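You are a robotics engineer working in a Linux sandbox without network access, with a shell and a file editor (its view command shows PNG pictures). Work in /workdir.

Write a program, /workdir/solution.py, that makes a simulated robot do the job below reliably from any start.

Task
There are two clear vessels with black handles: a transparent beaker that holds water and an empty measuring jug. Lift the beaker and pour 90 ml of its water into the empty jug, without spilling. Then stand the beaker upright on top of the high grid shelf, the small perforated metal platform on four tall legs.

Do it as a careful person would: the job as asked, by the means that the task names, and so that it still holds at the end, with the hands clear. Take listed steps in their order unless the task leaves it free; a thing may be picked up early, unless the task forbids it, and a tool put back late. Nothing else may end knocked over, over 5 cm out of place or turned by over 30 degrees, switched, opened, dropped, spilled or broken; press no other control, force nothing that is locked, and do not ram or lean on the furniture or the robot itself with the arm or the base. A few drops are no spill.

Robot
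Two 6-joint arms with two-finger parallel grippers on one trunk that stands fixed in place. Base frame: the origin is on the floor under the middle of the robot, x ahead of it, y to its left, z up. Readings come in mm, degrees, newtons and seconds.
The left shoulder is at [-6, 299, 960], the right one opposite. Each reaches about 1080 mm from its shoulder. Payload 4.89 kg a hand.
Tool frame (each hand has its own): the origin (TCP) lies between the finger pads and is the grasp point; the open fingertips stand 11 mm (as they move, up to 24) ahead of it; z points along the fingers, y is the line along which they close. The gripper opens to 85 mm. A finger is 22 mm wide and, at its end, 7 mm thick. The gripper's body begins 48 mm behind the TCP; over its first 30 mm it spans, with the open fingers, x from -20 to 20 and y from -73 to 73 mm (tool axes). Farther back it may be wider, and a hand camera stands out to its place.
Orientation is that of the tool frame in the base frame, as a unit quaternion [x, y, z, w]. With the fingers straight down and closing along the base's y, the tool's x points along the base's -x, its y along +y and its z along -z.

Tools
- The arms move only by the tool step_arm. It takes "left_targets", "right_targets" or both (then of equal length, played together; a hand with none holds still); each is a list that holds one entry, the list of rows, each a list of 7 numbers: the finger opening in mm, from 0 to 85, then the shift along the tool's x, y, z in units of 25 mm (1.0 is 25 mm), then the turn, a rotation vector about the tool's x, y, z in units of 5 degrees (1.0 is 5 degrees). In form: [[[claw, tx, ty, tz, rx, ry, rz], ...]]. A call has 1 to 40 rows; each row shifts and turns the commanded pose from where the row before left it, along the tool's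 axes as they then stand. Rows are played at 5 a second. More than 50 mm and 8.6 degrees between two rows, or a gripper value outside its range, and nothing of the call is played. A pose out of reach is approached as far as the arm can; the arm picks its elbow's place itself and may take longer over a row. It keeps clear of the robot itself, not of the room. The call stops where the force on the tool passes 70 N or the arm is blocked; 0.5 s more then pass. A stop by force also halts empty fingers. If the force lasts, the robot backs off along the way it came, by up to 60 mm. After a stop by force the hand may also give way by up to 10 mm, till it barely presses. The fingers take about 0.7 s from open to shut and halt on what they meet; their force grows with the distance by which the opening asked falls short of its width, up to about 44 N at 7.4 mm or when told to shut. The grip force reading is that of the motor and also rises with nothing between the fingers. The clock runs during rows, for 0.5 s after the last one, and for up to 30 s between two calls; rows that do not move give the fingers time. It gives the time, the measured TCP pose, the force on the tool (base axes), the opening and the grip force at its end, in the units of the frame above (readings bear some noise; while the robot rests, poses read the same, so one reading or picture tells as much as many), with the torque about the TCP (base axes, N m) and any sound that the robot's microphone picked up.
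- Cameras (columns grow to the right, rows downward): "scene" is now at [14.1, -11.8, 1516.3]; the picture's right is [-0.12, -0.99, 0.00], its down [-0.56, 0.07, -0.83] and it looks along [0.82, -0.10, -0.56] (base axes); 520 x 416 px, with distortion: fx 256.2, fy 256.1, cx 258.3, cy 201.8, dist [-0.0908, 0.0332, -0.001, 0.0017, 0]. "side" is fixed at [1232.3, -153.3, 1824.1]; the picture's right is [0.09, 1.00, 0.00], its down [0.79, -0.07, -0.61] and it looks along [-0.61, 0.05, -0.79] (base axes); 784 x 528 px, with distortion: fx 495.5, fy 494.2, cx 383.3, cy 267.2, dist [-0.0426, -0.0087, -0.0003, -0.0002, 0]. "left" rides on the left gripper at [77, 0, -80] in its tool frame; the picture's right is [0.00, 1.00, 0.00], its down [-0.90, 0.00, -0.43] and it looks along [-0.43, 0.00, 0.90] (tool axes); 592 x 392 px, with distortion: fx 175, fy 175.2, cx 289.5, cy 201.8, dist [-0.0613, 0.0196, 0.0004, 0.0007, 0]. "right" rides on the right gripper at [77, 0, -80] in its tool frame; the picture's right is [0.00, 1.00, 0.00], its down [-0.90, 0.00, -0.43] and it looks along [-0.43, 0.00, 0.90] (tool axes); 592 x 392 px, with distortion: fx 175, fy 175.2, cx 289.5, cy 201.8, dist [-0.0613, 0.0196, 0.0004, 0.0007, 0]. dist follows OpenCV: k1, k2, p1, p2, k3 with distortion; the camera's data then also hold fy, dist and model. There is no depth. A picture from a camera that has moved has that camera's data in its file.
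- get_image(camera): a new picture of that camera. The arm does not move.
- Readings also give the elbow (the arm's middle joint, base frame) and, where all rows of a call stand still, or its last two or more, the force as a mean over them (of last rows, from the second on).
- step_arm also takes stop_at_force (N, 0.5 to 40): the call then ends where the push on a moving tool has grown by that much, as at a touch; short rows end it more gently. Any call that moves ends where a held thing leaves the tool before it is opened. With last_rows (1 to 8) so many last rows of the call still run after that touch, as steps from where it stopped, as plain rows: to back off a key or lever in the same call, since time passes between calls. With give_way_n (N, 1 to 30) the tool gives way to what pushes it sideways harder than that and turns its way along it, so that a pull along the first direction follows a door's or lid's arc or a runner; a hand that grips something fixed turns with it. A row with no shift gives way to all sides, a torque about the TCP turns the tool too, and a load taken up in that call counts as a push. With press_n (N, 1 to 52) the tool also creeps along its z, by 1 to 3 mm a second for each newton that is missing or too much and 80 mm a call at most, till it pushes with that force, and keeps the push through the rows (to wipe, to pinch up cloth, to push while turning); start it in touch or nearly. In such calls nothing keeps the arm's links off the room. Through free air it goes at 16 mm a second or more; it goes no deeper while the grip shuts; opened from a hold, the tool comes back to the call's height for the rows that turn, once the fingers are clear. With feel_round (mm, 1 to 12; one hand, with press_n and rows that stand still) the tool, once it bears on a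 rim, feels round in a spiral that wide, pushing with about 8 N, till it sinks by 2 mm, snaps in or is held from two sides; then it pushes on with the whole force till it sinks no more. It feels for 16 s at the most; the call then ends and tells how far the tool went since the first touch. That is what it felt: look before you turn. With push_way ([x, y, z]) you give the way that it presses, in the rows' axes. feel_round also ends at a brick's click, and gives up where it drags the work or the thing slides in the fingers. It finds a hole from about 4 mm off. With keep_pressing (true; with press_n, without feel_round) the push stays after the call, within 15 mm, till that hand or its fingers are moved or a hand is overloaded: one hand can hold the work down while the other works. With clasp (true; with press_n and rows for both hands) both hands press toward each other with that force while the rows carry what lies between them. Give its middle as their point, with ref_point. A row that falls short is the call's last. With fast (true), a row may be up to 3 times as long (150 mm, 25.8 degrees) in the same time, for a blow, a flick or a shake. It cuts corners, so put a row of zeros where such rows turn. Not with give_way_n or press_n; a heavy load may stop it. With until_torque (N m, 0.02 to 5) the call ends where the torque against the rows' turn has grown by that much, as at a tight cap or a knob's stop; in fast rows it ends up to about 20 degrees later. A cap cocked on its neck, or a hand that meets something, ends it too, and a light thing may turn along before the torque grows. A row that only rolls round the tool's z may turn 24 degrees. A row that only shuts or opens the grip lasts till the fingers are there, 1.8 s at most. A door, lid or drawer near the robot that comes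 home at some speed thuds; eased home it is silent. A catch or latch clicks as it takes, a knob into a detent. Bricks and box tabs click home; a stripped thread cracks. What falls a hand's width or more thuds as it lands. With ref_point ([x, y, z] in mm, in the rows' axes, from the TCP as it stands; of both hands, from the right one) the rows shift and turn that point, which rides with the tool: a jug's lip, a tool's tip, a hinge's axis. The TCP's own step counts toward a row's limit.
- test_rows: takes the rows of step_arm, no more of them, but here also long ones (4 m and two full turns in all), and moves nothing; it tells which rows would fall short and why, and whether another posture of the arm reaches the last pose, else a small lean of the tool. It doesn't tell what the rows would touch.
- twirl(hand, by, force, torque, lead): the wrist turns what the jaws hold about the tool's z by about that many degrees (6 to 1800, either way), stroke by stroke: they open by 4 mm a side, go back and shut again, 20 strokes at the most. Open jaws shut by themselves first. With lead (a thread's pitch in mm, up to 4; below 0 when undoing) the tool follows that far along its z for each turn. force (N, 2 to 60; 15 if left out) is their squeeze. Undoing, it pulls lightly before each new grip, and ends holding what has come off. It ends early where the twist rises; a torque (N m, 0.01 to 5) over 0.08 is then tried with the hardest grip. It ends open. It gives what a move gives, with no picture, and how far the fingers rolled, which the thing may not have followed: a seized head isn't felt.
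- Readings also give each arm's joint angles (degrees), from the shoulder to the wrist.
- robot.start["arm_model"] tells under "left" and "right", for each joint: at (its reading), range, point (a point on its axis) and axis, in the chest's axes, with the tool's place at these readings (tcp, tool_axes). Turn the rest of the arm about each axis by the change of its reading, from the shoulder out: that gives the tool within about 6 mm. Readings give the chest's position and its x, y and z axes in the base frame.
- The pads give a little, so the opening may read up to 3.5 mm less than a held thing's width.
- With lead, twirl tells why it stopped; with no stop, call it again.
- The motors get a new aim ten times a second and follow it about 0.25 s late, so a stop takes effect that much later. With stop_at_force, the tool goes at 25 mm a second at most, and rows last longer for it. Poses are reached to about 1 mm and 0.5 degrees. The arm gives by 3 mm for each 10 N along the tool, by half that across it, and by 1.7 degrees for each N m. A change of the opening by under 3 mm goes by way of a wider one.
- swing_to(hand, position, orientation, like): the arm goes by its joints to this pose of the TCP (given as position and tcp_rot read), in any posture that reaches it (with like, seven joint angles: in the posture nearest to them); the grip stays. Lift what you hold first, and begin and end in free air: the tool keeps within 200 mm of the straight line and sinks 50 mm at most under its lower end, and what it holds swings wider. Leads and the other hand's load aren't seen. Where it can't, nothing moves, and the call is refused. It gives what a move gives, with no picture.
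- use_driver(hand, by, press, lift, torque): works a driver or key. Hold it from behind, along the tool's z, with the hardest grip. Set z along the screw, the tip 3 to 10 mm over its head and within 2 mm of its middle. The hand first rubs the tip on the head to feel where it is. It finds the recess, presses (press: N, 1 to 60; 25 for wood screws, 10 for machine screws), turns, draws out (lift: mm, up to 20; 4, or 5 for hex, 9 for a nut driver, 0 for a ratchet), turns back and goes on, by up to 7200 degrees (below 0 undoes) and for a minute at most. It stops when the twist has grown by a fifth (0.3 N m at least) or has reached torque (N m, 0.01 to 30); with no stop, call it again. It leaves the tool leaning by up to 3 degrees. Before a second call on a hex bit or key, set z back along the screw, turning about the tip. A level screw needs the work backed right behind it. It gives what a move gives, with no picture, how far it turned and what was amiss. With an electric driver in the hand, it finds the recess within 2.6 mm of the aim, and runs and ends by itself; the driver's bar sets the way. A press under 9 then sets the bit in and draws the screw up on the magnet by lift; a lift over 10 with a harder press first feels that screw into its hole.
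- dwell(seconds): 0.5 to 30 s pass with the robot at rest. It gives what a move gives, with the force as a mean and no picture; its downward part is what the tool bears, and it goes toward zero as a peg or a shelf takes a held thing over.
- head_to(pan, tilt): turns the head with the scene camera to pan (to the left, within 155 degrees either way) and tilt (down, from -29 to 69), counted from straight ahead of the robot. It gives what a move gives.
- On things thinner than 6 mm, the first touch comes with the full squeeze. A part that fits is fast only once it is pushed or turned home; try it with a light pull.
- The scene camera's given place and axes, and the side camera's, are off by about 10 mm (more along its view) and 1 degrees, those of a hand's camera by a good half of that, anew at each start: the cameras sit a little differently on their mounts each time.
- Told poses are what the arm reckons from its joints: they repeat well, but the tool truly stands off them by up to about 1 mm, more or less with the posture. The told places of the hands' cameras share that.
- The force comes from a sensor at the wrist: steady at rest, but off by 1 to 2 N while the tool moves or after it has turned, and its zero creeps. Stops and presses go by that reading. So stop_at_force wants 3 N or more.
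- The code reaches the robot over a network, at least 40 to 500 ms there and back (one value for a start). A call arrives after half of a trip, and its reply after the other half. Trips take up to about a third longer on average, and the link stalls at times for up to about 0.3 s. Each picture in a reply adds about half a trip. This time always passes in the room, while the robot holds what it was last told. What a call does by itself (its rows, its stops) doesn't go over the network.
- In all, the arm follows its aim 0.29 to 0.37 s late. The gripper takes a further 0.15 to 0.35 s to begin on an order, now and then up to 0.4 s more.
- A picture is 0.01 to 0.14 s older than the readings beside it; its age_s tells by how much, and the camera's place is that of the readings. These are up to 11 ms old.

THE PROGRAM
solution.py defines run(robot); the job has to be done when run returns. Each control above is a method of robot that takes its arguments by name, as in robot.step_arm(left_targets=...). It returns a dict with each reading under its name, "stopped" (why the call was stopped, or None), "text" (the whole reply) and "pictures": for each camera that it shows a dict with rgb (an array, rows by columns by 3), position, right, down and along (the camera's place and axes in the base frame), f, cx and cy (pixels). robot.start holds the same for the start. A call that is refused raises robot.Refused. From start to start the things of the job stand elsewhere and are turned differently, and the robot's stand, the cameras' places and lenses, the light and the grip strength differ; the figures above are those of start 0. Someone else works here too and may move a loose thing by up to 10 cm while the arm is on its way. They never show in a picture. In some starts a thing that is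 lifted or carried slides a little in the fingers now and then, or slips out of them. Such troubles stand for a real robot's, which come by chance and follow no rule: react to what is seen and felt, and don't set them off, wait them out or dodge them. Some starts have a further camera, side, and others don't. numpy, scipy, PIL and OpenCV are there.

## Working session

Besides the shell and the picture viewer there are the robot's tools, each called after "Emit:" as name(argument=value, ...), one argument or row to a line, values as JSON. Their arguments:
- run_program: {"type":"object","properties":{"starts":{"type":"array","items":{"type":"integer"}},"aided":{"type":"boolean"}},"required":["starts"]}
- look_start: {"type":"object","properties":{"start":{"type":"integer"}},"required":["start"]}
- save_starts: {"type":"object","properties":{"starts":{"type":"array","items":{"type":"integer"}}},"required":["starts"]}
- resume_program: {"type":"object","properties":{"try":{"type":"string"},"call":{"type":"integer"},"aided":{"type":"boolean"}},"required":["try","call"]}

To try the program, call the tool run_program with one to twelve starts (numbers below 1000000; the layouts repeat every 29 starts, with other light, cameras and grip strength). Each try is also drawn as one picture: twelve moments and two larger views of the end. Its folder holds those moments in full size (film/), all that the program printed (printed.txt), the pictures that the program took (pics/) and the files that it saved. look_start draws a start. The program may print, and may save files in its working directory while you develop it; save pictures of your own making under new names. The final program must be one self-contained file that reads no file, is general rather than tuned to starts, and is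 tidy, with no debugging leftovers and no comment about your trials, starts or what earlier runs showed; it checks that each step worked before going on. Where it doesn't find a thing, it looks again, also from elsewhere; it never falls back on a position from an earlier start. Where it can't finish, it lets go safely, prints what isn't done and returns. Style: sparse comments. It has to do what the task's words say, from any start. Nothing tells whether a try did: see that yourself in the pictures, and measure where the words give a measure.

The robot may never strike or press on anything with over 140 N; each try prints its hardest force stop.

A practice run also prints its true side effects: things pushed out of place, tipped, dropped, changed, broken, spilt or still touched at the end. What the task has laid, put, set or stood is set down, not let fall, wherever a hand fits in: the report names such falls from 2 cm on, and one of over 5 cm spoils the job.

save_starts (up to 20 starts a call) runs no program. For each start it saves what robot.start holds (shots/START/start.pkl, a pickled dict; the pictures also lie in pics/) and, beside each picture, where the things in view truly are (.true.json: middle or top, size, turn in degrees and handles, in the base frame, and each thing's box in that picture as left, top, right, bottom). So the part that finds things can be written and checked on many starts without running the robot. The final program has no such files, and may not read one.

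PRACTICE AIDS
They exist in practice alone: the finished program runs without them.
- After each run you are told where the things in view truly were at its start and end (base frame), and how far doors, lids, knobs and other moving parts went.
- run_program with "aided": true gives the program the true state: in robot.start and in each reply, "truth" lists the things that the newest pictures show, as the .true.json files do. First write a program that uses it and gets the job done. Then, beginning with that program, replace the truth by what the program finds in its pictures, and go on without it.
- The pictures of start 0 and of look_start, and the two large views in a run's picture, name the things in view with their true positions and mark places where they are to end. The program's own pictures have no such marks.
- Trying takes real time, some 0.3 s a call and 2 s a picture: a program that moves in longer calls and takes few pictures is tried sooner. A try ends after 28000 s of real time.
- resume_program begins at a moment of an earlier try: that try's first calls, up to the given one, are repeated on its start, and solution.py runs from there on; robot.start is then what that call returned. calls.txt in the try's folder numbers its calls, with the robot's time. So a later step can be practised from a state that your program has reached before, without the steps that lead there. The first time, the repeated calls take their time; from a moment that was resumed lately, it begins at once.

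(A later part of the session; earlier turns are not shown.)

```bash
cd /workdir; mkdir -p dev; cat > dev/common.py <<'E'
import pickle, json, glob, numpy as np, os
def load(s):
    st=pickle.load(open(f'/workdir/shots/{s}/start.pkl','rb'))
    T={}
    for f in glob.glob(f'/workdir/shots/{s}/pics/*.true.json'):
        for t in json.load(open(f))['things']: T[t['name']]=t
    return st,T
E
python3 -c "
import sys; sys.path.insert(0,'dev')
from common import *
for s in range(40):
    st,T=load(s)
    print(s, list(st['pictures']), st['chest position'], st['head pan, tilt'], st['left_position'], st['right_position'])
    for n,t in T.items(): print('    ',{k:v for k,v in t.items() if k!='box'})
"
```

```text
0 ['scene', 'right', 'left', 'side'] [0.0, 0.0, 960.1] [-6.7, 34.3] [375.2, 97.0, 1312.0] [342.4, -183.0, 1325.4]
     {'name': 'transparent beaker', 'centre': [943.0, -181.0, 946.0], 'size': [169.0, 113.0, 110.0], 'yaw': -113.0, 'tilt': 0, 'foot_top_z': [891.0, 1001.0], 'handles': [[971.0, -113.0, 959.0]]}
     {'name': 'cloudy measuring jug', 'centre': [716.0, 191.0, 915.0], 'size': [169.0, 113.0, 110.0], 'yaw': 79.0, 'tilt': 0, 'foot_top_z': [860.0, 970.0], 'handles': [[703.0, 119.0, 928.0]]}
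     {'name': 'high grid shelf', 'top': [631.0, -402.0, 1041.0], 'size': [152.0, 152.0], 'yaw': 0.0}
1 ['scene', 'right', 'left', 'side'] [0.1, -0.1, 960.0] [-2.2, 41.3] [363.0, 138.1, 1323.0] [337.4, -192.6, 1321.1]
     {'name': 'transparent beaker', 'centre': [943.0, -81.0, 946.0], 'size': [169.0, 113.0, 110.0], 'yaw': -113.0, 'tilt': 0, 'foot_top_z': [891.0, 1001.0], 'handles': [[971.0, -13.0, 959.0]]}
     {'name': 'cloudy measuring jug', 'centre': [659.0, 289.0, 915.0], 'size': [169.0, 113.0, 110.0], 'yaw': 111.0, 'tilt': 0, 'foot_top_z': [860.0, 970.0], 'handles': [[685.0, 220.0, 928.0]]}
     {'name': 'high grid shelf', 'top': [631.0, -302.0, 1041.0], 'size': [152.0, 152.0], 'yaw': 0.0}
2 ['scene', 'right', 'left', 'side'] [-0.0, -0.1, 960.0] [1.6, 38.4] [358.6, 148.0, 1287.2] [493.2, -266.4, 1236.2]
     {'name': 'transparent beaker', 'centre': [943.0, -81.0, 946.0], 'size': [169.0, 113.0, 110.0], 'yaw': -113.0, 'tilt': 0, 'foot_top_z': [891.0, 1001.0], 'handles': [[971.0, -13.0, 959.0]]}
     {'name': 'cloudy measuring jug', 'centre': [631.0, 281.0, 915.0], 'size': [169.0, 113.0, 110.0], 'yaw': 67.0, 'tilt': 0, 'foot_top_z': [860.0, 970.0], 'handles': [[602.0, 214.0, 928.0]]}
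     {'name': 'high grid shelf', 'top': [631.0, -302.0, 1041.0], 'size': [152.0, 152.0], 'yaw': 0.0}
3 ['scene', 'right', 'left', 'side'] [0.0, 0.1, 960.1] [-8.4, 31.8] [366.3, 128.2, 1256.7] [350.6, -166.2, 1282.1]
     {'name': 'transparent beaker', 'centre': [943.0, -131.0, 946.0], 'size': [169.0, 113.0, 110.0], 'yaw': -113.0, 'tilt': 0, 'foot_top_z': [891.0, 1001.0], 'handles': [[971.0, -63.0, 959.0]]}
     {'name': 'cloudy measuring jug', 'centre': [762.0, 274.0, 915.0], 'size': [169.0, 113.0, 110.0], 'yaw': 180.0, 'tilt': 0, 'foot_top_z': [860.0, 970.0], 'handles': [[836.0, 273.0, 928.0]]}
     {'name': 'high grid shelf', 'top': [631.0, -352.0, 1041.0], 'size': [152.0, 152.0], 'yaw': 0.0}
4 ['scene', 'right', 'left', 'side'] [-0.1, 0.3, 960.0] [2.8, 39.7] [357.0, 152.0, 1296.7] [497.4, -258.4, 1236.3]
     {'name': 'transparent beaker', 'centre': [943.0, -81.0, 946.0], 'size': [169.0, 113.0, 110.0], 'yaw': -113.0, 'tilt': 0, 'foot_top_z': [891.0, 1001.0], 'handles': [[971.0, -13.0, 959.0]]}
     {'name': 'cloudy measuring jug', 'centre': [727.0, 285.0, 915.0], 'size': [169.0, 113.0, 110.0], 'yaw': -156.0, 'tilt': 0, 'foot_top_z': [860.0, 970.0], 'handles': [[794.0, 316.0, 928.0]]}
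     {'name': 'high grid shelf', 'top': [631.0, -302.0, 1041.0], 'size': [152.0, 152.0], 'yaw': 0.0}
5 ['scene', 'right', 'left', 'side'] [-0.1, 0.1, 960.0] [-3.0, 48.2] [382.0, 67.9, 1235.9] [372.5, -292.8, 1341.0]
     {'name': 'transparent beaker', 'centre': [943.0, -181.0, 946.0], 'size': [169.0, 113.0, 110.0], 'yaw': -113.0, 'tilt': 0, 'foot_top_z': [891.0, 1001.0], 'handles': [[971.0, -113.0, 959.0]]}
     {'name': 'cloudy measuring jug', 'centre': [703.0, 187.0, 915.0], 'size': [169.0, 113.0, 110.0], 'yaw': -124.0, 'tilt': 0, 'foot_top_z': [860.0, 970.0], 'handles': [[744.0, 248.0, 928.0]]}
     {'name': 'high grid shelf', 'top': [631.0, -402.0, 1041.0], 'size': [152.0, 152.0], 'yaw': 0.0}
6 ['scene', 'right', 'left', 'side'] [-0.1, -0.0, 960.0] [-0.8, 38.5] [454.0, 136.1, 1236.2] [417.2, -226.7, 1278.3]
     {'name': 'transparent beaker', 'centre': [943.0, -131.0, 946.0], 'size': [169.0, 113.0, 110.0], 'yaw': -113.0, 'tilt': 0, 'foot_top_z': [891.0, 1001.0], 'handles': [[971.0, -63.0, 959.0]]}
     {'name': 'cloudy measuring jug', 'centre': [778.0, 231.0, 915.0], 'size': [169.0, 113.0, 110.0], 'yaw': -125.0, 'tilt': 0, 'foot_top_z': [860.0, 970.0], 'handles': [[819.0, 291.0, 928.0]]}
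     {'name': 'high grid shelf', 'top': [631.0, -352.0, 1041.0], 'size': [152.0, 152.0], 'yaw': 0.0}
7 ['scene', 'right', 'left', 'side'] [-0.2, 0.2, 960.0] [-1.6, 36.8] [445.5, 162.6, 1236.5] [343.8, -179.9, 1317.2]
     {'name': 'transparent beaker', 'centre': [943.0, -81.0, 946.0], 'size': [169.0, 113.0, 110.0], 'yaw': -113.0, 'tilt': 0, 'foot_top_z': [891.0, 1001.0], 'handles': [[971.0, -13.0, 959.0]]}
     {'name': 'cloudy measuring jug', 'centre': [691.0, 327.0, 915.0], 'size': [169.0, 113.0, 110.0], 'yaw': 2.0, 'tilt': 0, 'foot_top_z': [860.0, 970.0], 'handles': [[618.0, 324.0, 928.0]]}
     {'name': 'high grid shelf', 'top': [631.0, -302.0, 1041.0], 'size': [152.0, 152.0], 'yaw': 0.0}
8 ['scene', 'right', 'left', 'side'] [-0.1, -0.1, 960.0] [-6.9, 37.6] [374.5, 101.3, 1257.8] [342.5, -181.7, 1306.9]
     {'name': 'transparent beaker', 'centre': [943.0, -131.0, 946.0], 'size': [169.0, 113.0, 110.0], 'yaw': -113.0, 'tilt': 0, 'foot_top_z': [891.0, 1001.0], 'handles': [[971.0, -63.0, 959.0]]}
     {'name': 'cloudy measuring jug', 'centre': [734.0, 244.0, 915.0], 'size': [169.0, 113.0, 110.0], 'yaw': -76.0, 'tilt': 0, 'foot_top_z': [860.0, 970.0], 'handles': [[716.0, 315.0, 928.0]]}
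     {'name': 'high grid shelf', 'top': [631.0, -352.0, 1041.0], 'size': [152.0, 152.0], 'yaw': 0.0}
9 ['scene', 'right', 'left', 'side'] [0.0, 0.1, 960.0] [-4.9, 44.0] [378.6, 84.3, 1235.9] [417.0, -226.2, 1259.3]
     {'name': 'transparent beaker', 'centre': [943.0, -131.0, 946.0], 'size': [169.0, 113.0, 110.0], 'yaw': -113.0, 'tilt': 0, 'foot_top_z': [891.0, 1001.0], 'handles': [[971.0, -63.0, 959.0]]}
     {'name': 'cloudy measuring jug', 'centre': [750.0, 243.0, 915.0], 'size': [169.0, 113.0, 110.0], 'yaw': -115.0, 'tilt': 0, 'foot_top_z': [860.0, 970.0], 'handles': [[780.0, 310.0, 928.0]]}
     {'name': 'high grid shelf', 'top': [631.0, -352.0, 1041.0], 'size': [152.0, 152.0], 'yaw': 0.0}
10 ['scene', 'right', 'left', 'side'] [-0.2, 0.0, 960.1] [-8.8, 49.5] [367.1, 125.7, 1284.1] [341.8, -183.3, 1333.5]
     {'name': 'transparent beaker', 'centre': [943.0, -131.0, 946.0], 'size': [169.0, 113.0, 110.0], 'yaw': -113.0, 'tilt': 0, 'foot_top_z': [891.0, 1001.0], 'handles': [[971.0, -63.0, 959.0]]}
     {'name': 'cloudy measuring jug', 'centre': [612.0, 241.0, 915.0], 'size': [169.0, 113.0, 110.0], 'yaw': 0.0, 'tilt': 0, 'foot_top_z': [860.0, 970.0], 'handles': [[538.0, 241.0, 928.0]]}
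     {'name': 'high grid shelf', 'top': [631.0, -352.0, 1041.0], 'size': [152.0, 152.0], 'yaw': 0.0}
11 ['scene', 'right', 'left', 'side'] [0.1, -0.0, 960.0] [-8.7, 42.7] [383.3, 59.6, 1236.1] [372.5, -292.7, 1331.0]
     {'name': 'transparent beaker', 'centre': [943.0, -181.0, 946.0], 'size': [169.0, 113.0, 110.0], 'yaw': -113.0, 'tilt': 0, 'foot_top_z': [891.0, 1001.0], 'handles': [[971.0, -113.0, 959.0]]}
     {'name': 'cloudy measuring jug', 'centre': [670.0, 145.0, 915.0], 'size': [169.0, 113.0, 110.0], 'yaw': 5.0, 'tilt': 0, 'foot_top_z': [860.0, 970.0], 'handles': [[597.0, 138.0, 928.0]]}
     {'name': 'high grid shelf', 'top': [631.0, -402.0, 1041.0], 'size': [152.0, 152.0], 'yaw': 0.0}
12 ['scene', 'right', 'left', 'side'] [0.1, 0.2, 959.9] [-4.4, 44.7] [368.8, 121.2, 1323.6] [354.4, -158.6, 1302.7]
     {'name': 'transparent beaker', 'centre': [943.0, -131.0, 946.0], 'size': [169.0, 113.0, 110.0], 'yaw': -113.0, 'tilt': 0, 'foot_top_z': [891.0, 1001.0], 'handles': [[971.0, -63.0, 959.0]]}
     {'name': 'cloudy measuring jug', 'centre': [762.0, 239.0, 915.0], 'size': [169.0, 113.0, 110.0], 'yaw': 172.0, 'tilt': 0, 'foot_top_z': [860.0, 970.0], 'handles': [[835.0, 228.0, 928.0]]}
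     {'name': 'high grid shelf', 'top': [631.0, -352.0, 1041.0], 'size': [152.0, 152.0], 'yaw': 0.0}
13 ['scene', 'right', 'left', 'side'] [0.0, 0.2, 960.0] [-10.3, 26.1] [365.5, 130.4, 1269.7] [339.0, -188.7, 1318.2]
     {'name': 'transparent beaker', 'centre': [943.0, -131.0, 946.0], 'size': [169.0, 113.0, 110.0], 'yaw': -113.0, 'tilt': 0, 'foot_top_z': [891.0, 1001.0], 'handles': [[971.0, -63.0, 959.0]]}
     {'name': 'cloudy measuring jug', 'centre': [791.0, 231.0, 915.0], 'size': [169.0, 113.0, 110.0], 'yaw': -103.0, 'tilt': 0, 'foot_top_z': [860.0, 970.0], 'handles': [[807.0, 302.0, 928.0]]}
     {'name': 'high grid shelf', 'top': [631.0, -352.0, 1041.0], 'size': [152.0, 152.0], 'yaw': 0.0}
14 ['scene', 'right', 'left', 'side'] [0.0, -0.0, 959.9] [-2.4, 41.4] [442.1, 172.0, 1236.1] [328.1, -207.0, 1336.0]
     {'name': 'transparent beaker', 'centre': [943.0, -131.0, 946.0], 'size': [169.0, 113.0, 110.0], 'yaw': -113.0, 'tilt': 0, 'foot_top_z': [891.0, 1001.0], 'handles': [[971.0, -63.0, 959.0]]}
     {'name': 'cloudy measuring jug', 'centre': [728.0, 258.0, 915.0], 'size': [169.0, 113.0, 110.0], 'yaw': 10.0, 'tilt': 0, 'foot_top_z': [860.0, 970.0], 'handles': [[656.0, 244.0, 928.0]]}
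     {'name': 'high grid shelf', 'top': [631.0, -352.0, 1041.0], 'size': [152.0, 152.0], 'yaw': 0.0}
15 ['scene', 'right', 'left', 'side'] [0.0, 0.0, 959.9] [-5.8, 33.3] [381.8, 66.1, 1235.6] [370.6, -295.8, 1324.4]
     {'name': 'transparent beaker', 'centre': [943.0, -181.0, 946.0], 'size': [169.0, 113.0, 110.0], 'yaw': -113.0, 'tilt': 0, 'foot_top_z': [891.0, 1001.0], 'handles': [[971.0, -113.0, 959.0]]}
     {'name': 'cloudy measuring jug', 'centre': [679.0, 159.0, 915.0], 'size': [169.0, 113.0, 110.0], 'yaw': -3.0, 'tilt': 0, 'foot_top_z': [860.0, 970.0], 'handles': [[606.0, 163.0, 928.0]]}
     {'name': 'high grid shelf', 'top': [631.0, -402.0, 1041.0], 'size': [152.0, 152.0], 'yaw': 0.0}
16 ['scene', 'right', 'left', 'side'] [0.0, 0.0, 959.8] [-9.3, 48.1] [448.5, 153.8, 1236.4] [330.9, -202.0, 1336.4]
     {'name': 'transparent beaker', 'centre': [943.0, -81.0, 946.0], 'size': [169.0, 113.0, 110.0], 'yaw': -113.0, 'tilt': 0, 'foot_top_z': [891.0, 1001.0], 'handles': [[971.0, -13.0, 959.0]]}
     {'name': 'cloudy measuring jug', 'centre': [666.0, 284.0, 915.0], 'size': [169.0, 113.0, 110.0], 'yaw': -90.0, 'tilt': 0, 'foot_top_z': [860.0, 970.0], 'handles': [[667.0, 358.0, 928.0]]}
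     {'name': 'high grid shelf', 'top': [631.0, -302.0, 1041.0], 'size': [152.0, 152.0], 'yaw': 0.0}
     {'name': 'measuring cup', 'centre': [691.0, 83.0, 877.0], 'size': [151.0, 83.0, 35.0], 'yaw': 103.0, 'tilt': 0, 'foot_top_z': [860.0, 895.0]}
17 ['scene', 'right', 'left', 'side'] [0.1, 0.1, 959.9] [-9.4, 44.8] [385.7, 43.5, 1305.0] [329.1, -205.3, 1341.4]
     {'name': 'transparent beaker', 'centre': [943.0, -181.0, 946.0], 'size': [169.0, 113.0, 110.0], 'yaw': -113.0, 'tilt': 0, 'foot_top_z': [891.0, 1001.0], 'handles': [[971.0, -113.0, 959.0]]}
     {'name': 'cloudy measuring jug', 'centre': [604.0, 173.0, 915.0], 'size': [169.0, 113.0, 110.0], 'yaw': -89.0, 'tilt': 0, 'foot_top_z': [860.0, 970.0], 'handles': [[603.0, 246.0, 928.0]]}
     {'name': 'high grid shelf', 'top': [631.0, -402.0, 1041.0], 'size': [152.0, 152.0], 'yaw': 0.0}
18 ['scene', 'right', 'left', 'side'] [0.0, 0.0, 959.8] [-10.5, 47.9] [382.7, 63.3, 1235.8] [369.4, -297.5, 1359.4]
     {'name': 'transparent beaker', 'centre': [943.0, -181.0, 946.0], 'size': [169.0, 113.0, 110.0], 'yaw': -113.0, 'tilt': 0, 'foot_top_z': [891.0, 1001.0], 'handles': [[971.0, -113.0, 959.0]]}
     {'name': 'cloudy measuring jug', 'centre': [709.0, 169.0, 915.0], 'size': [169.0, 113.0, 110.0], 'yaw': -156.0, 'tilt': 0, 'foot_top_z': [860.0, 970.0], 'handles': [[776.0, 199.0, 928.0]]}
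     {'name': 'high grid shelf', 'top': [631.0, -402.0, 1041.0], 'size': [152.0, 152.0], 'yaw': 0.0}
19 ['scene', 'right', 'left', 'side'] [-0.0, 0.0, 959.9] [-6.7, 47.8] [364.0, 134.0, 1290.4] [340.9, -184.9, 1334.1]
     {'name': 'transparent beaker', 'centre': [943.0, -131.0, 946.0], 'size': [169.0, 113.0, 110.0], 'yaw': -113.0, 'tilt': 0, 'foot_top_z': [891.0, 1001.0], 'handles': [[971.0, -63.0, 959.0]]}
     {'name': 'cloudy measuring jug', 'centre': [759.0, 242.0, 915.0], 'size': [169.0, 113.0, 110.0], 'yaw': -71.0, 'tilt': 0, 'foot_top_z': [860.0, 970.0], 'handles': [[735.0, 311.0, 928.0]]}
     {'name': 'high grid shelf', 'top': [631.0, -352.0, 1041.0], 'size': [152.0, 152.0], 'yaw': 0.0}
20 ['scene', 'right', 'left', 'side'] [-0.0, -0.0, 959.9] [-1.0, 40.2] [379.6, 80.1, 1304.5] [352.7, -162.9, 1318.9]
     {'name': 'transparent beaker', 'centre': [943.0, -131.0, 946.0], 'size': [169.0, 113.0, 110.0], 'yaw': -113.0, 'tilt': 0, 'foot_top_z': [891.0, 1001.0], 'handles': [[971.0, -63.0, 959.0]]}
     {'name': 'cloudy measuring jug', 'centre': [736.0, 265.0, 915.0], 'size': [169.0, 113.0, 110.0], 'yaw': -6.0, 'tilt': 0, 'foot_top_z': [860.0, 970.0], 'handles': [[663.0, 272.0, 928.0]]}
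     {'name': 'high grid shelf', 'top': [631.0, -352.0, 1041.0], 'size': [152.0, 152.0], 'yaw': 0.0}
21 ['scene', 'right', 'left', 'side'] [-0.1, 0.2, 959.9] [-2.9, 47.2] [442.4, 172.3, 1235.7] [339.0, -188.8, 1296.3]
     {'name': 'transparent beaker', 'centre': [943.0, -131.0, 946.0], 'size': [169.0, 113.0, 110.0], 'yaw': -113.0, 'tilt': 0, 'foot_top_z': [891.0, 1001.0], 'handles': [[971.0, -63.0, 959.0]]}
     {'name': 'cloudy measuring jug', 'centre': [716.0, 234.0, 915.0], 'size': [169.0, 113.0, 110.0], 'yaw': -75.0, 'tilt': 0, 'foot_top_z': [860.0, 970.0], 'handles': [[697.0, 305.0, 928.0]]}
     {'name': 'high grid shelf', 'top': [631.0, -352.0, 1041.0], 'size': [152.0, 152.0], 'yaw': 0.0}
22 ['scene', 'right', 'left', 'side'] [0.0, 0.2, 960.2] [-6.6, 35.1] [364.7, 132.2, 1286.0] [494.6, -263.5, 1236.1]
     {'name': 'transparent beaker', 'centre': [943.0, -131.0, 946.0], 'size': [169.0, 113.0, 110.0], 'yaw': -113.0, 'tilt': 0, 'foot_top_z': [891.0, 1001.0], 'handles': [[971.0, -63.0, 959.0]]}
     {'name': 'cloudy measuring jug', 'centre': [765.0, 243.0, 915.0], 'size': [169.0, 113.0, 110.0], 'yaw': -45.0, 'tilt': 0, 'foot_top_z': [860.0, 970.0], 'handles': [[713.0, 295.0, 928.0]]}
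     {'name': 'high grid shelf', 'top': [631.0, -352.0, 1041.0], 'size': [152.0, 152.0], 'yaw': 0.0}
23 ['scene', 'right', 'left', 'side'] [-0.0, 0.1, 959.9] [-9.2, 46.2] [370.1, 115.9, 1285.8] [475.6, -294.9, 1264.9]
     {'name': 'transparent beaker', 'centre': [943.0, -181.0, 946.0], 'size': [169.0, 113.0, 110.0], 'yaw': -113.0, 'tilt': 0, 'foot_top_z': [891.0, 1001.0], 'handles': [[971.0, -113.0, 959.0]]}
     {'name': 'cloudy measuring jug', 'centre': [756.0, 191.0, 915.0], 'size': [169.0, 113.0, 110.0], 'yaw': -50.0, 'tilt': 0, 'foot_top_z': [860.0, 970.0], 'handles': [[709.0, 247.0, 928.0]]}
     {'name': 'high grid shelf', 'top': [631.0, -402.0, 1041.0], 'size': [152.0, 152.0], 'yaw': 0.0}
24 ['scene', 'right', 'left', 'side'] [-0.1, -0.1, 960.0] [-0.3, 38.1] [349.7, 168.1, 1309.6] [427.3, -205.8, 1266.5]
     {'name': 'transparent beaker', 'centre': [943.0, -81.0, 946.0], 'size': [169.0, 113.0, 110.0], 'yaw': -113.0, 'tilt': 0, 'foot_top_z': [891.0, 1001.0], 'handles': [[971.0, -13.0, 959.0]]}
     {'name': 'cloudy measuring jug', 'centre': [791.0, 281.0, 915.0], 'size': [169.0, 113.0, 110.0], 'yaw': -100.0, 'tilt': 0, 'foot_top_z': [860.0, 970.0], 'handles': [[803.0, 353.0, 928.0]]}
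     {'name': 'high grid shelf', 'top': [631.0, -302.0, 1041.0], 'size': [152.0, 152.0], 'yaw': 0.0}
25 ['scene', 'right', 'left', 'side'] [-0.0, 0.0, 960.0] [-10.4, 36.4] [360.9, 142.4, 1319.4] [503.2, -246.8, 1236.5]
     {'name': 'transparent beaker', 'centre': [943.0, -131.0, 946.0], 'size': [169.0, 113.0, 110.0], 'yaw': -113.0, 'tilt': 0, 'foot_top_z': [891.0, 1001.0], 'handles': [[971.0, -63.0, 959.0]]}
     {'name': 'cloudy measuring jug', 'centre': [770.0, 225.0, 915.0], 'size': [169.0, 113.0, 110.0], 'yaw': -169.0, 'tilt': 0, 'foot_top_z': [860.0, 970.0], 'handles': [[842.0, 238.0, 928.0]]}
     {'name': 'high grid shelf', 'top': [631.0, -352.0, 1041.0], 'size': [152.0, 152.0], 'yaw': 0.0}
26 ['scene', 'right', 'left', 'side'] [-0.1, 0.1, 959.8] [-12.0, 29.2] [447.4, 157.6, 1235.7] [337.5, -191.5, 1297.9]
     {'name': 'transparent beaker', 'centre': [943.0, -131.0, 946.0], 'size': [169.0, 113.0, 110.0], 'yaw': -113.0, 'tilt': 0, 'foot_top_z': [891.0, 1001.0], 'handles': [[971.0, -63.0, 959.0]]}
     {'name': 'cloudy measuring jug', 'centre': [697.0, 222.0, 915.0], 'size': [169.0, 113.0, 110.0], 'yaw': 178.0, 'tilt': 0, 'foot_top_z': [860.0, 970.0], 'handles': [[770.0, 219.0, 928.0]]}
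     {'name': 'high grid shelf', 'top': [631.0, -352.0, 1041.0], 'size': [152.0, 152.0], 'yaw': 0.0}
27 ['scene', 'right', 'left', 'side'] [0.1, 0.0, 960.0] [2.9, 45.0] [369.4, 118.6, 1291.6] [350.4, -167.2, 1280.2]
     {'name': 'transparent beaker', 'centre': [943.0, -131.0, 946.0], 'size': [169.0, 113.0, 110.0], 'yaw': -113.0, 'tilt': 0, 'foot_top_z': [891.0, 1001.0], 'handles': [[971.0, -63.0, 959.0]]}
     {'name': 'cloudy measuring jug', 'centre': [712.0, 279.0, 915.0], 'size': [169.0, 113.0, 110.0], 'yaw': -5.0, 'tilt': 0, 'foot_top_z': [860.0, 970.0], 'handles': [[639.0, 285.0, 928.0]]}
     {'name': 'high grid shelf', 'top': [631.0, -352.0, 1041.0], 'size': [152.0, 152.0], 'yaw': 0.0}
28 ['scene', 'right', 'left', 'side'] [-0.1, 0.0, 959.7] [-2.6, 39.4] [380.0, 79.3, 1236.1] [345.0, -177.0, 1306.3]
     {'name': 'transparent beaker', 'centre': [943.0, -131.0, 946.0], 'size': [169.0, 113.0, 110.0], 'yaw': -113.0, 'tilt': 0, 'foot_top_z': [891.0, 1001.0], 'handles': [[971.0, -63.0, 959.0]]}
     {'name': 'cloudy measuring jug', 'centre': [594.0, 248.0, 915.0], 'size': [169.0, 113.0, 110.0], 'yaw': -98.0, 'tilt': 0, 'foot_top_z': [860.0, 970.0], 'handles': [[604.0, 321.0, 928.0]]}
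     {'name': 'high grid shelf', 'top': [631.0, -352.0, 1041.0], 'size': [152.0, 152.0], 'yaw': 0.0}
29 ['scene', 'right', 'left', 'side'] [0.1, 0.1, 960.1] [-9.6, 41.5] [380.2, 76.7, 1236.3] [340.2, -186.1, 1329.4]
     {'name': 'transparent beaker', 'centre': [943.0, -181.0, 946.0], 'size': [169.0, 113.0, 110.0], 'yaw': -113.0, 'tilt': 0, 'foot_top_z': [891.0, 1001.0], 'handles': [[971.0, -113.0, 959.0]]}
     {'name': 'cloudy measuring jug', 'centre': [716.0, 191.0, 915.0], 'size': [169.0, 113.0, 110.0], 'yaw': 79.0, 'tilt': 0, 'foot_top_z': [860.0, 970.0], 'handles': [[703.0, 119.0, 928.0]]}
     {'name': 'high grid shelf', 'top': [631.0, -402.0, 1041.0], 'size': [152.0, 152.0], 'yaw': 0.0}
30 ['scene', 'right', 'left', 'side'] [-0.0, 0.0, 959.9] [5.0, 37.1] [374.5, 102.0, 1279.9] [356.8, -152.8, 1318.7]
     {'name': 'transparent beaker', 'centre': [943.0, -81.0, 946.0], 'size': [169.0, 113.0, 110.0], 'yaw': -113.0, 'tilt': 0, 'foot_top_z': [891.0, 1001.0], 'handles': [[971.0, -13.0, 959.0]]}
     {'name': 'cloudy measuring jug', 'centre': [659.0, 289.0, 915.0], 'size': [169.0, 113.0, 110.0], 'yaw': 111.0, 'tilt': 0, 'foot_top_z': [860.0, 970.0], 'handles': [[685.0, 220.0, 928.0]]}
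     {'name': 'high grid shelf', 'top': [631.0, -302.0, 1041.0], 'size': [152.0, 152.0], 'yaw': 0.0}
31 ['scene', 'right', 'left', 'side'] [0.1, -0.0, 960.2] [4.2, 34.5] [371.7, 112.5, 1293.5] [496.0, -260.7, 1236.1]
     {'name': 'transparent beaker', 'centre': [943.0, -81.0, 946.0], 'size': [169.0, 113.0, 110.0], 'yaw': -113.0, 'tilt': 0, 'foot_top_z': [891.0, 1001.0], 'handles': [[971.0, -13.0, 959.0]]}
     {'name': 'cloudy measuring jug', 'centre': [631.0, 281.0, 915.0], 'size': [169.0, 113.0, 110.0], 'yaw': 67.0, 'tilt': 0, 'foot_top_z': [860.0, 970.0], 'handles': [[602.0, 214.0, 928.0]]}
     {'name': 'high grid shelf', 'top': [631.0, -302.0, 1041.0], 'size': [152.0, 152.0], 'yaw': 0.0}
32 ['scene', 'right', 'left', 'side'] [-0.0, 0.3, 960.0] [-10.3, 26.5] [376.4, 94.1, 1236.0] [502.2, -249.1, 1236.3]
     {'name': 'transparent beaker', 'centre': [943.0, -131.0, 946.0], 'size': [169.0, 113.0, 110.0], 'yaw': -113.0, 'tilt': 0, 'foot_top_z': [891.0, 1001.0], 'handles': [[971.0, -63.0, 959.0]]}
     {'name': 'cloudy measuring jug', 'centre': [762.0, 274.0, 915.0], 'size': [169.0, 113.0, 110.0], 'yaw': 180.0, 'tilt': 0, 'foot_top_z': [860.0, 970.0], 'handles': [[836.0, 273.0, 928.0]]}
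     {'name': 'high grid shelf', 'top': [631.0, -352.0, 1041.0], 'size': [152.0, 152.0], 'yaw': 0.0}
33 ['scene', 'right', 'left', 'side'] [-0.0, 0.0, 959.9] [0.6, 36.1] [370.7, 114.9, 1278.7] [338.0, -190.8, 1303.3]
     {'name': 'transparent beaker', 'centre': [943.0, -81.0, 946.0], 'size': [169.0, 113.0, 110.0], 'yaw': -113.0, 'tilt': 0, 'foot_top_z': [891.0, 1001.0], 'handles': [[971.0, -13.0, 959.0]]}
     {'name': 'cloudy measuring jug', 'centre': [727.0, 285.0, 915.0], 'size': [169.0, 113.0, 110.0], 'yaw': -156.0, 'tilt': 0, 'foot_top_z': [860.0, 970.0], 'handles': [[794.0, 316.0, 928.0]]}
     {'name': 'high grid shelf', 'top': [631.0, -302.0, 1041.0], 'size': [152.0, 152.0], 'yaw': 0.0}
34 ['scene', 'right', 'left', 'side'] [0.1, -0.1, 960.0] [-11.0, 30.2] [385.1, 48.3, 1277.3] [393.0, -265.7, 1283.2]
     {'name': 'transparent beaker', 'centre': [943.0, -181.0, 946.0], 'size': [169.0, 113.0, 110.0], 'yaw': -113.0, 'tilt': 0, 'foot_top_z': [891.0, 1001.0], 'handles': [[971.0, -113.0, 959.0]]}
     {'name': 'cloudy measuring jug', 'centre': [703.0, 187.0, 915.0], 'size': [169.0, 113.0, 110.0], 'yaw': -124.0, 'tilt': 0, 'foot_top_z': [860.0, 970.0], 'handles': [[744.0, 248.0, 928.0]]}
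     {'name': 'high grid shelf', 'top': [631.0, -402.0, 1041.0], 'size': [152.0, 152.0], 'yaw': 0.0}
35 ['scene', 'right', 'left', 'side'] [0.1, 0.1, 960.1] [-6.4, 37.2] [376.9, 93.7, 1287.2] [427.2, -205.8, 1272.4]
     {'name': 'transparent beaker', 'centre': [943.0, -131.0, 946.0], 'size': [169.0, 113.0, 110.0], 'yaw': -113.0, 'tilt': 0, 'foot_top_z': [891.0, 1001.0], 'handles': [[971.0, -63.0, 959.0]]}
     {'name': 'cloudy measuring jug', 'centre': [778.0, 231.0, 915.0], 'size': [169.0, 113.0, 110.0], 'yaw': -125.0, 'tilt': 0, 'foot_top_z': [860.0, 970.0], 'handles': [[819.0, 291.0, 928.0]]}
     {'name': 'high grid shelf', 'top': [631.0, -352.0, 1041.0], 'size': [152.0, 152.0], 'yaw': 0.0}
36 ['scene', 'right', 'left', 'side'] [-0.1, 0.2, 960.0] [-8.1, 50.9] [434.2, 191.3, 1235.5] [359.2, -146.6, 1282.9]
     {'name': 'transparent beaker', 'centre': [943.0, -81.0, 946.0], 'size': [169.0, 113.0, 110.0], 'yaw': -113.0, 'tilt': 0, 'foot_top_z': [891.0, 1001.0], 'handles': [[971.0, -13.0, 959.0]]}
     {'name': 'cloudy measuring jug', 'centre': [691.0, 327.0, 915.0], 'size': [169.0, 113.0, 110.0], 'yaw': 2.0, 'tilt': 0, 'foot_top_z': [860.0, 970.0], 'handles': [[618.0, 324.0, 928.0]]}
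     {'name': 'high grid shelf', 'top': [631.0, -302.0, 1041.0], 'size': [152.0, 152.0], 'yaw': 0.0}
37 ['scene', 'right', 'left', 'side'] [0.0, -0.1, 960.1] [-2.3, 45.1] [360.0, 145.6, 1318.4] [336.6, -192.9, 1334.7]
     {'name': 'transparent beaker', 'centre': [943.0, -131.0, 946.0], 'size': [169.0, 113.0, 110.0], 'yaw': -113.0, 'tilt': 0, 'foot_top_z': [891.0, 1001.0], 'handles': [[971.0, -63.0, 959.0]]}
     {'name': 'cloudy measuring jug', 'centre': [734.0, 244.0, 915.0], 'size': [169.0, 113.0, 110.0], 'yaw': -76.0, 'tilt': 0, 'foot_top_z': [860.0, 970.0], 'handles': [[716.0, 315.0, 928.0]]}
     {'name': 'high grid shelf', 'top': [631.0, -352.0, 1041.0], 'size': [152.0, 152.0], 'yaw': 0.0}
38 ['scene', 'right', 'left', 'side'] [-0.0, 0.1, 959.9] [-10.1, 47.1] [378.4, 86.2, 1235.9] [351.3, -165.2, 1334.0]
     {'name': 'transparent beaker', 'centre': [943.0, -131.0, 946.0], 'size': [169.0, 113.0, 110.0], 'yaw': -113.0, 'tilt': 0, 'foot_top_z': [891.0, 1001.0], 'handles': [[971.0, -63.0, 959.0]]}
     {'name': 'cloudy measuring jug', 'centre': [750.0, 243.0, 915.0], 'size': [169.0, 113.0, 110.0], 'yaw': -115.0, 'tilt': 0, 'foot_top_z': [860.0, 970.0], 'handles': [[780.0, 310.0, 928.0]]}
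     {'name': 'high grid shelf', 'top': [631.0, -352.0, 1041.0], 'size': [152.0, 152.0], 'yaw': 0.0}
39 ['scene', 'right', 'left', 'side'] [0.1, 0.1, 959.9] [-6.9, 45.5] [379.7, 79.4, 1281.1] [351.9, -163.6, 1312.5]
     {'name': 'transparent beaker', 'centre': [943.0, -131.0, 946.0], 'size': [169.0, 113.0, 110.0], 'yaw': -113.0, 'tilt': 0, 'foot_top_z': [891.0, 1001.0], 'handles': [[971.0, -63.0, 959.0]]}
     {'name': 'cloudy measuring jug', 'centre': [612.0, 241.0, 915.0], 'size': [169.0, 113.0, 110.0], 'yaw': 0.0, 'tilt': 0, 'foot_top_z': [860.0, 970.0], 'handles': [[538.0, 241.0, 928.0]]}
     {'name': 'high grid shelf', 'top': [631.0, -352.0, 1041.0], 'size': [152.0, 152.0], 'yaw': 0.0}
```

```bash
cd /workdir; python3 -c "
import sys; sys.path.insert(0,'dev')
from common import *
import cv2
ims=[]
for s in [1,2,3,4,5,6]:
    st,T=load(s)
    print(s,{c:(p['rgb'].shape,p['f'],p['position']) for c,p in st['pictures'].items()})
    im=st['pictures']['side']['rgb']
    ims.append(cv2.resize(im,(784,528)))
M=np.vstack([np.hstack(ims[i:i+2]) for i in (0,2,4)])
cv2.imwrite('dev/m.png',M[...,::-1])
for s in range(7,40):
    st,T=load(s)
    print(s,{c:(p['rgb'].shape[:2],p['f']) for c,p in st['pictures'].items()}, st['pictures']['side']['position'])
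"
```

```text
1 {'scene': ((416, 520, 3), 234.8, array([   9.4,   -3.6, 1504.5])), 'right': ((392, 592, 3), 175.0, array([ 261. , -192.8, 1401.2])), 'left': ((392, 592, 3), 175.0, array([ 285.7,  137.9, 1402.8])), 'side': ((528, 784, 3), 470.5, array([ 878.9,  669.6, 1711.4]))}
2 {'scene': ((416, 520, 3), 219.6, array([  11.9,    2.7, 1509.4])), 'right': ((392, 592, 3), 175.0, array([ 416.1, -266.9, 1316. ])), 'left': ((392, 592, 3), 175.0, array([ 280.9,  148. , 1366.9])), 'side': ((528, 784, 3), 623.9, array([1172.5, -526.6, 1692.9]))}
3 {'scene': ((416, 520, 3), 251.5, array([  15.3,  -15. , 1520.7])), 'right': ((392, 592, 3), 175.0, array([ 273.8, -165.9, 1362.2])), 'left': ((392, 592, 3), 175.0, array([ 289.9,  127.9, 1336.4])), 'side': ((528, 784, 3), 622.0, array([1165.3, -535.9, 1716.1]))}
4 {'scene': ((416, 520, 3), 265.9, array([  10.7,    4.7, 1507.1])), 'right': ((392, 592, 3), 175.0, array([ 420.6, -258. , 1316.3])), 'left': ((392, 592, 3), 175.0, array([ 280.2,  151.3, 1376.4])), 'side': ((528, 784, 3), 605.7, array([ 940.6, -540.2, 1817.9]))}
5 {'scene': ((416, 520, 3), 254.7, array([   2.6,   -4.5, 1493.3])), 'right': ((392, 592, 3), 175.0, array([ 295.5, -292.7, 1421. ])), 'left': ((392, 592, 3), 175.0, array([ 305.1,   67.6, 1315.5])), 'side': ((528, 784, 3), 501.5, array([1205.9,  220.7, 1798.5]))}
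6 {'scene': ((416, 520, 3), 266.2, array([ 1.4300e+01, -1.3000e+00,  1.5072e+03])), 'right': ((392, 592, 3), 175.0, array([ 340.5, -226.3, 1358.1])), 'left': ((392, 592, 3), 175.0, array([ 377. ,  136. , 1315.7])), 'side': ((528, 784, 3), 633.1, array([1299.6, -384.6, 1726.6]))}
7 {'scene': ((416, 520), 268.1), 'right': ((392, 592), 175.0), 'left': ((392, 592), 175.0), 'side': ((528, 784), 467.0)} [ 838.6  691.6 1705.5]
8 {'scene': ((416, 520), 292.8), 'right': ((392, 592), 175.0), 'left': ((392, 592), 175.0), 'side': ((528, 784), 631.1)} [ 904.  -734.  1656.7]
9 {'scene': ((416, 520), 271.4), 'right': ((392, 592), 175.0), 'left': ((392, 592), 175.0), 'side': ((528, 784), 676.6)} [1094.9 -684.5 1638.7]
10 {'scene': ((416, 520), 229.3), 'right': ((392, 592), 175.0), 'left': ((392, 592), 175.0), 'side': ((528, 784), 558.6)} [ 785.3 -676.9 1806.3]
11 {'scene': ((416, 520), 294.7), 'right': ((392, 592), 175.0), 'left': ((392, 592), 175.0), 'side': ((528, 784), 681.8)} [1021.9 -782.5 1635.3]
12 {'scene': ((416, 520), 231.6), 'right': ((392, 592), 175.0), 'left': ((392, 592), 175.0), 'side': ((528, 784), 567.4)} [1204.4 -465.8 1734.6]
13 {'scene': ((416, 520), 229.6), 'right': ((392, 592), 175.0), 'left': ((392, 592), 175.0), 'side': ((528, 784), 563.2)} [ 769.8 -657.4 1789.4]
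14 {'scene': ((416, 520), 237.9), 'right': ((392, 592), 175.0), 'left': ((392, 592), 175.0), 'side': ((528, 784), 445.0)} [ 950.9  407.1 1845.2]
15 {'scene': ((416, 520), 223.5), 'right': ((392, 592), 175.0), 'left': ((392, 592), 175.0), 'side': ((528, 784), 598.4)} [1244.  -500.4 1714.8]
16 {'scene': ((416, 520), 216.8), 'right': ((392, 592), 175.0), 'left': ((392, 592), 175.0), 'side': ((528, 784), 512.0)} [1219.1 -169.5 1827.9]
17 {'scene': ((416, 520), 231.9), 'right': ((392, 592), 175.0), 'left': ((392, 592), 175.0), 'side': ((528, 784), 560.6)} [1062.1  489.5 1699.9]
18 {'scene': ((416, 520), 233.7), 'right': ((392, 592), 175.0), 'left': ((392, 592), 175.0), 'side': ((528, 784), 491.2)} [1151.8  396.7 1690.8]
19 {'scene': ((416, 520), 258.6), 'right': ((392, 592), 175.0), 'left': ((392, 592), 175.0), 'side': ((528, 784), 500.8)} [1219.   247.8 1788.1]
20 {'scene': ((416, 520), 277.0), 'right': ((392, 592), 175.0), 'left': ((392, 592), 175.0), 'side': ((528, 784), 518.1)} [ 694.6 -666.7 1783.8]
21 {'scene': ((416, 520), 274.1), 'right': ((392, 592), 175.0), 'left': ((392, 592), 175.0), 'side': ((528, 784), 535.5)} [1251.2  377.1 1667. ]
22 {'scene': ((416, 520), 262.5), 'right': ((392, 592), 175.0), 'left': ((392, 592), 175.0), 'side': ((528, 784), 448.1)} [ 983.9  561.8 1739.7]
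23 {'scene': ((416, 520), 222.8), 'right': ((392, 592), 175.0), 'left': ((392, 592), 175.0), 'side': ((528, 784), 469.6)} [1089.2  544.5 1621.2]
24 {'scene': ((416, 520), 259.9), 'right': ((392, 592), 175.0), 'left': ((392, 592), 175.0), 'side': ((528, 784), 472.3)} [1084.8  415.7 1829. ]
25 {'scene': ((416, 520), 250.4), 'right': ((392, 592), 175.0), 'left': ((392, 592), 175.0), 'side': ((528, 784), 462.1)} [ 859.7  636.7 1645.5]
26 {'scene': ((416, 520), 228.9), 'right': ((392, 592), 175.0), 'left': ((392, 592), 175.0), 'side': ((528, 784), 686.5)} [1217.6  814.1 1781.6]
27 {'scene': ((416, 520), 221.6), 'right': ((392, 592), 175.0), 'left': ((392, 592), 175.0), 'side': ((528, 784), 465.9)} [ 995.7  529.7 1757.4]
28 {'scene': ((416, 520), 259.2), 'right': ((392, 592), 175.0), 'left': ((392, 592), 175.0), 'side': ((528, 784), 504.1)} [ 777.6  735.7 1607.4]
29 {'scene': ((416, 520), 231.0), 'right': ((392, 592), 175.0), 'left': ((392, 592), 175.0), 'side': ((528, 784), 515.6)} [1187.1  393.3 1664. ]
30 {'scene': ((416, 520), 249.6), 'right': ((392, 592), 175.0), 'left': ((392, 592), 175.0), 'side': ((528, 784), 558.5)} [ 827.4 -541.8 1849.2]
31 {'scene': ((416, 520), 264.8), 'right': ((392, 592), 175.0), 'left': ((392, 592), 175.0), 'side': ((528, 784), 654.9)} [1062.5  742.9 2088.8]
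32 {'scene': ((416, 520), 217.6), 'right': ((392, 592), 175.0), 'left': ((392, 592), 175.0), 'side': ((528, 784), 612.3)} [1195.9 -474.9 1761.8]
33 {'scene': ((416, 520), 263.0), 'right': ((392, 592), 175.0), 'left': ((392, 592), 175.0), 'side': ((528, 784), 452.2)} [ 982.3  536.2 1786.2]
34 {'scene': ((416, 520), 231.3), 'right': ((392, 592), 175.0), 'left': ((392, 592), 175.0), 'side': ((528, 784), 598.6)} [1259.5 -470.3 1730.4]
35 {'scene': ((416, 520), 290.8), 'right': ((392, 592), 175.0), 'left': ((392, 592), 175.0), 'side': ((528, 784), 529.7)} [ 1.3644e+03 -8.0000e-01  1.7453e+03]
36 {'scene': ((416, 520), 215.6), 'right': ((392, 592), 175.0), 'left': ((392, 592), 175.0), 'side': ((528, 784), 486.5)} [1059.8  524.  1789.2]
37 {'scene': ((416, 520), 269.2), 'right': ((392, 592), 175.0), 'left': ((392, 592), 175.0), 'side': ((528, 784), 487.0)} [1223.6  -60.8 1843.7]
38 {'scene': ((416, 520), 255.9), 'right': ((392, 592), 175.0), 'left': ((392, 592), 175.0), 'side': ((528, 784), 457.1)} [ 637.   564.3 1794.8]
39 {'scene': ((416, 520), 275.5), 'right': ((392, 592), 175.0), 'left': ((392, 592), 175.0), 'side': ((528, 784), 578.9)} [1172.4 -488.2 1789.6]
```

View /workdir/dev/m.png

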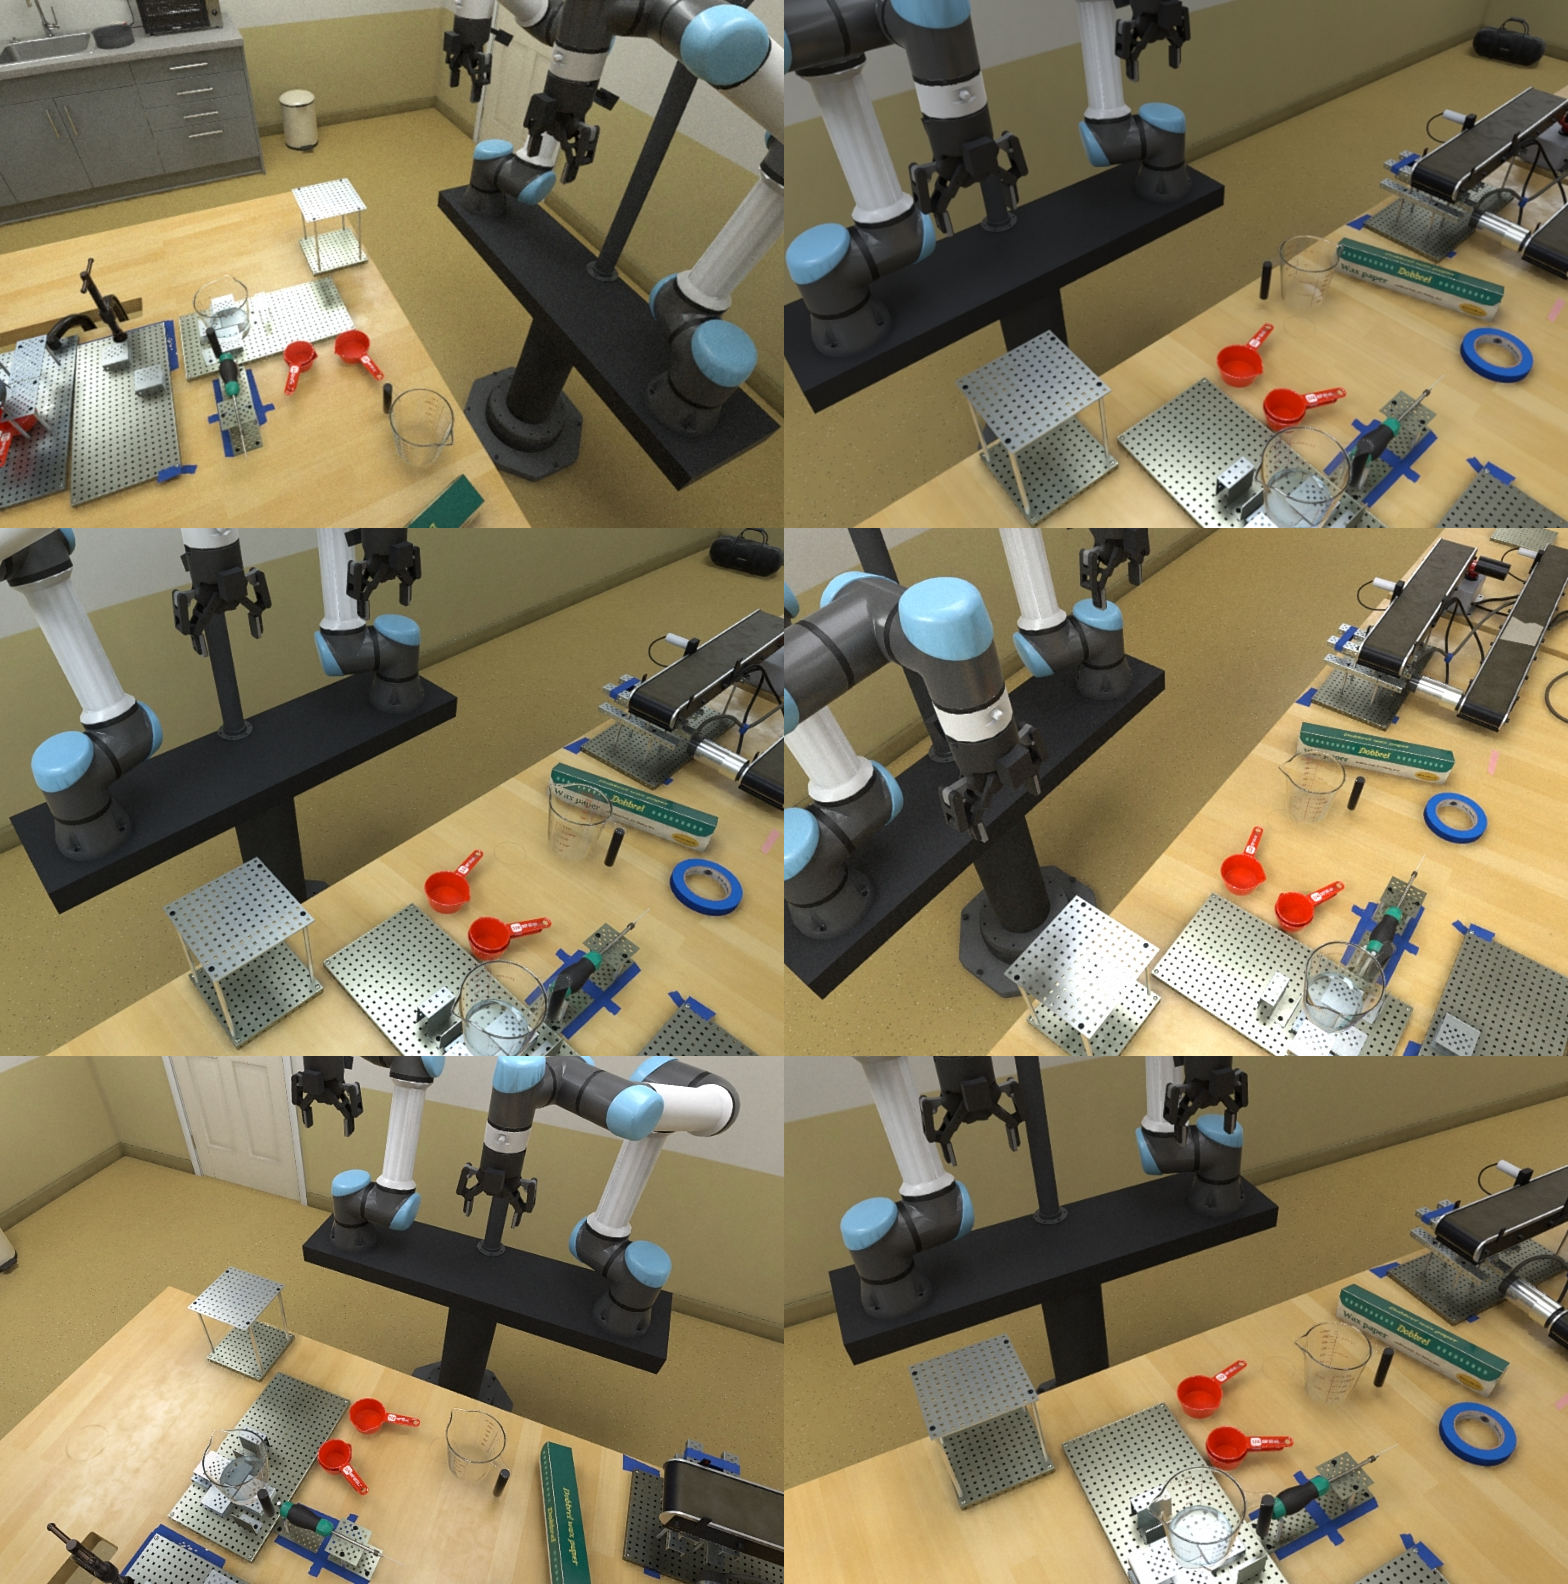

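```bash
cd /workdir; python3 -c "
import sys; sys.path.insert(0,'dev')
from common import *
import cv2
for nm,out in (('transparent beaker','m'),('cloudy measuring jug','m2')):
  ims=[]
  for s in [0,1,5,7,8,9,11,17,21,23,26,28]:
    st,T=load(s)
    t=[t for t in json.load(open(f'shots/{s}/pics/000_side.true.json'))['things'] if t['name']==nm]
    im=st['pictures']['side']['rgb']
    if not t: ims.append(np.zeros((400,400,3),np.uint8)); continue
    b=t[0]['box']; c=((b[0]+b[2])/2,(b[1]+b[3])/2)
    ims.append(cv2.resize(cv2.getRectSubPix(im,(140,140),c),(400,400),interpolation=cv2.INTER_CUBIC))
  M=np.vstack([np.hstack(ims[i:i+4]) for i in (0,4,8)])
  cv2.imwrite(f'dev/{out}.png',M[...,::-1])
"
```

```text
(no output)
```

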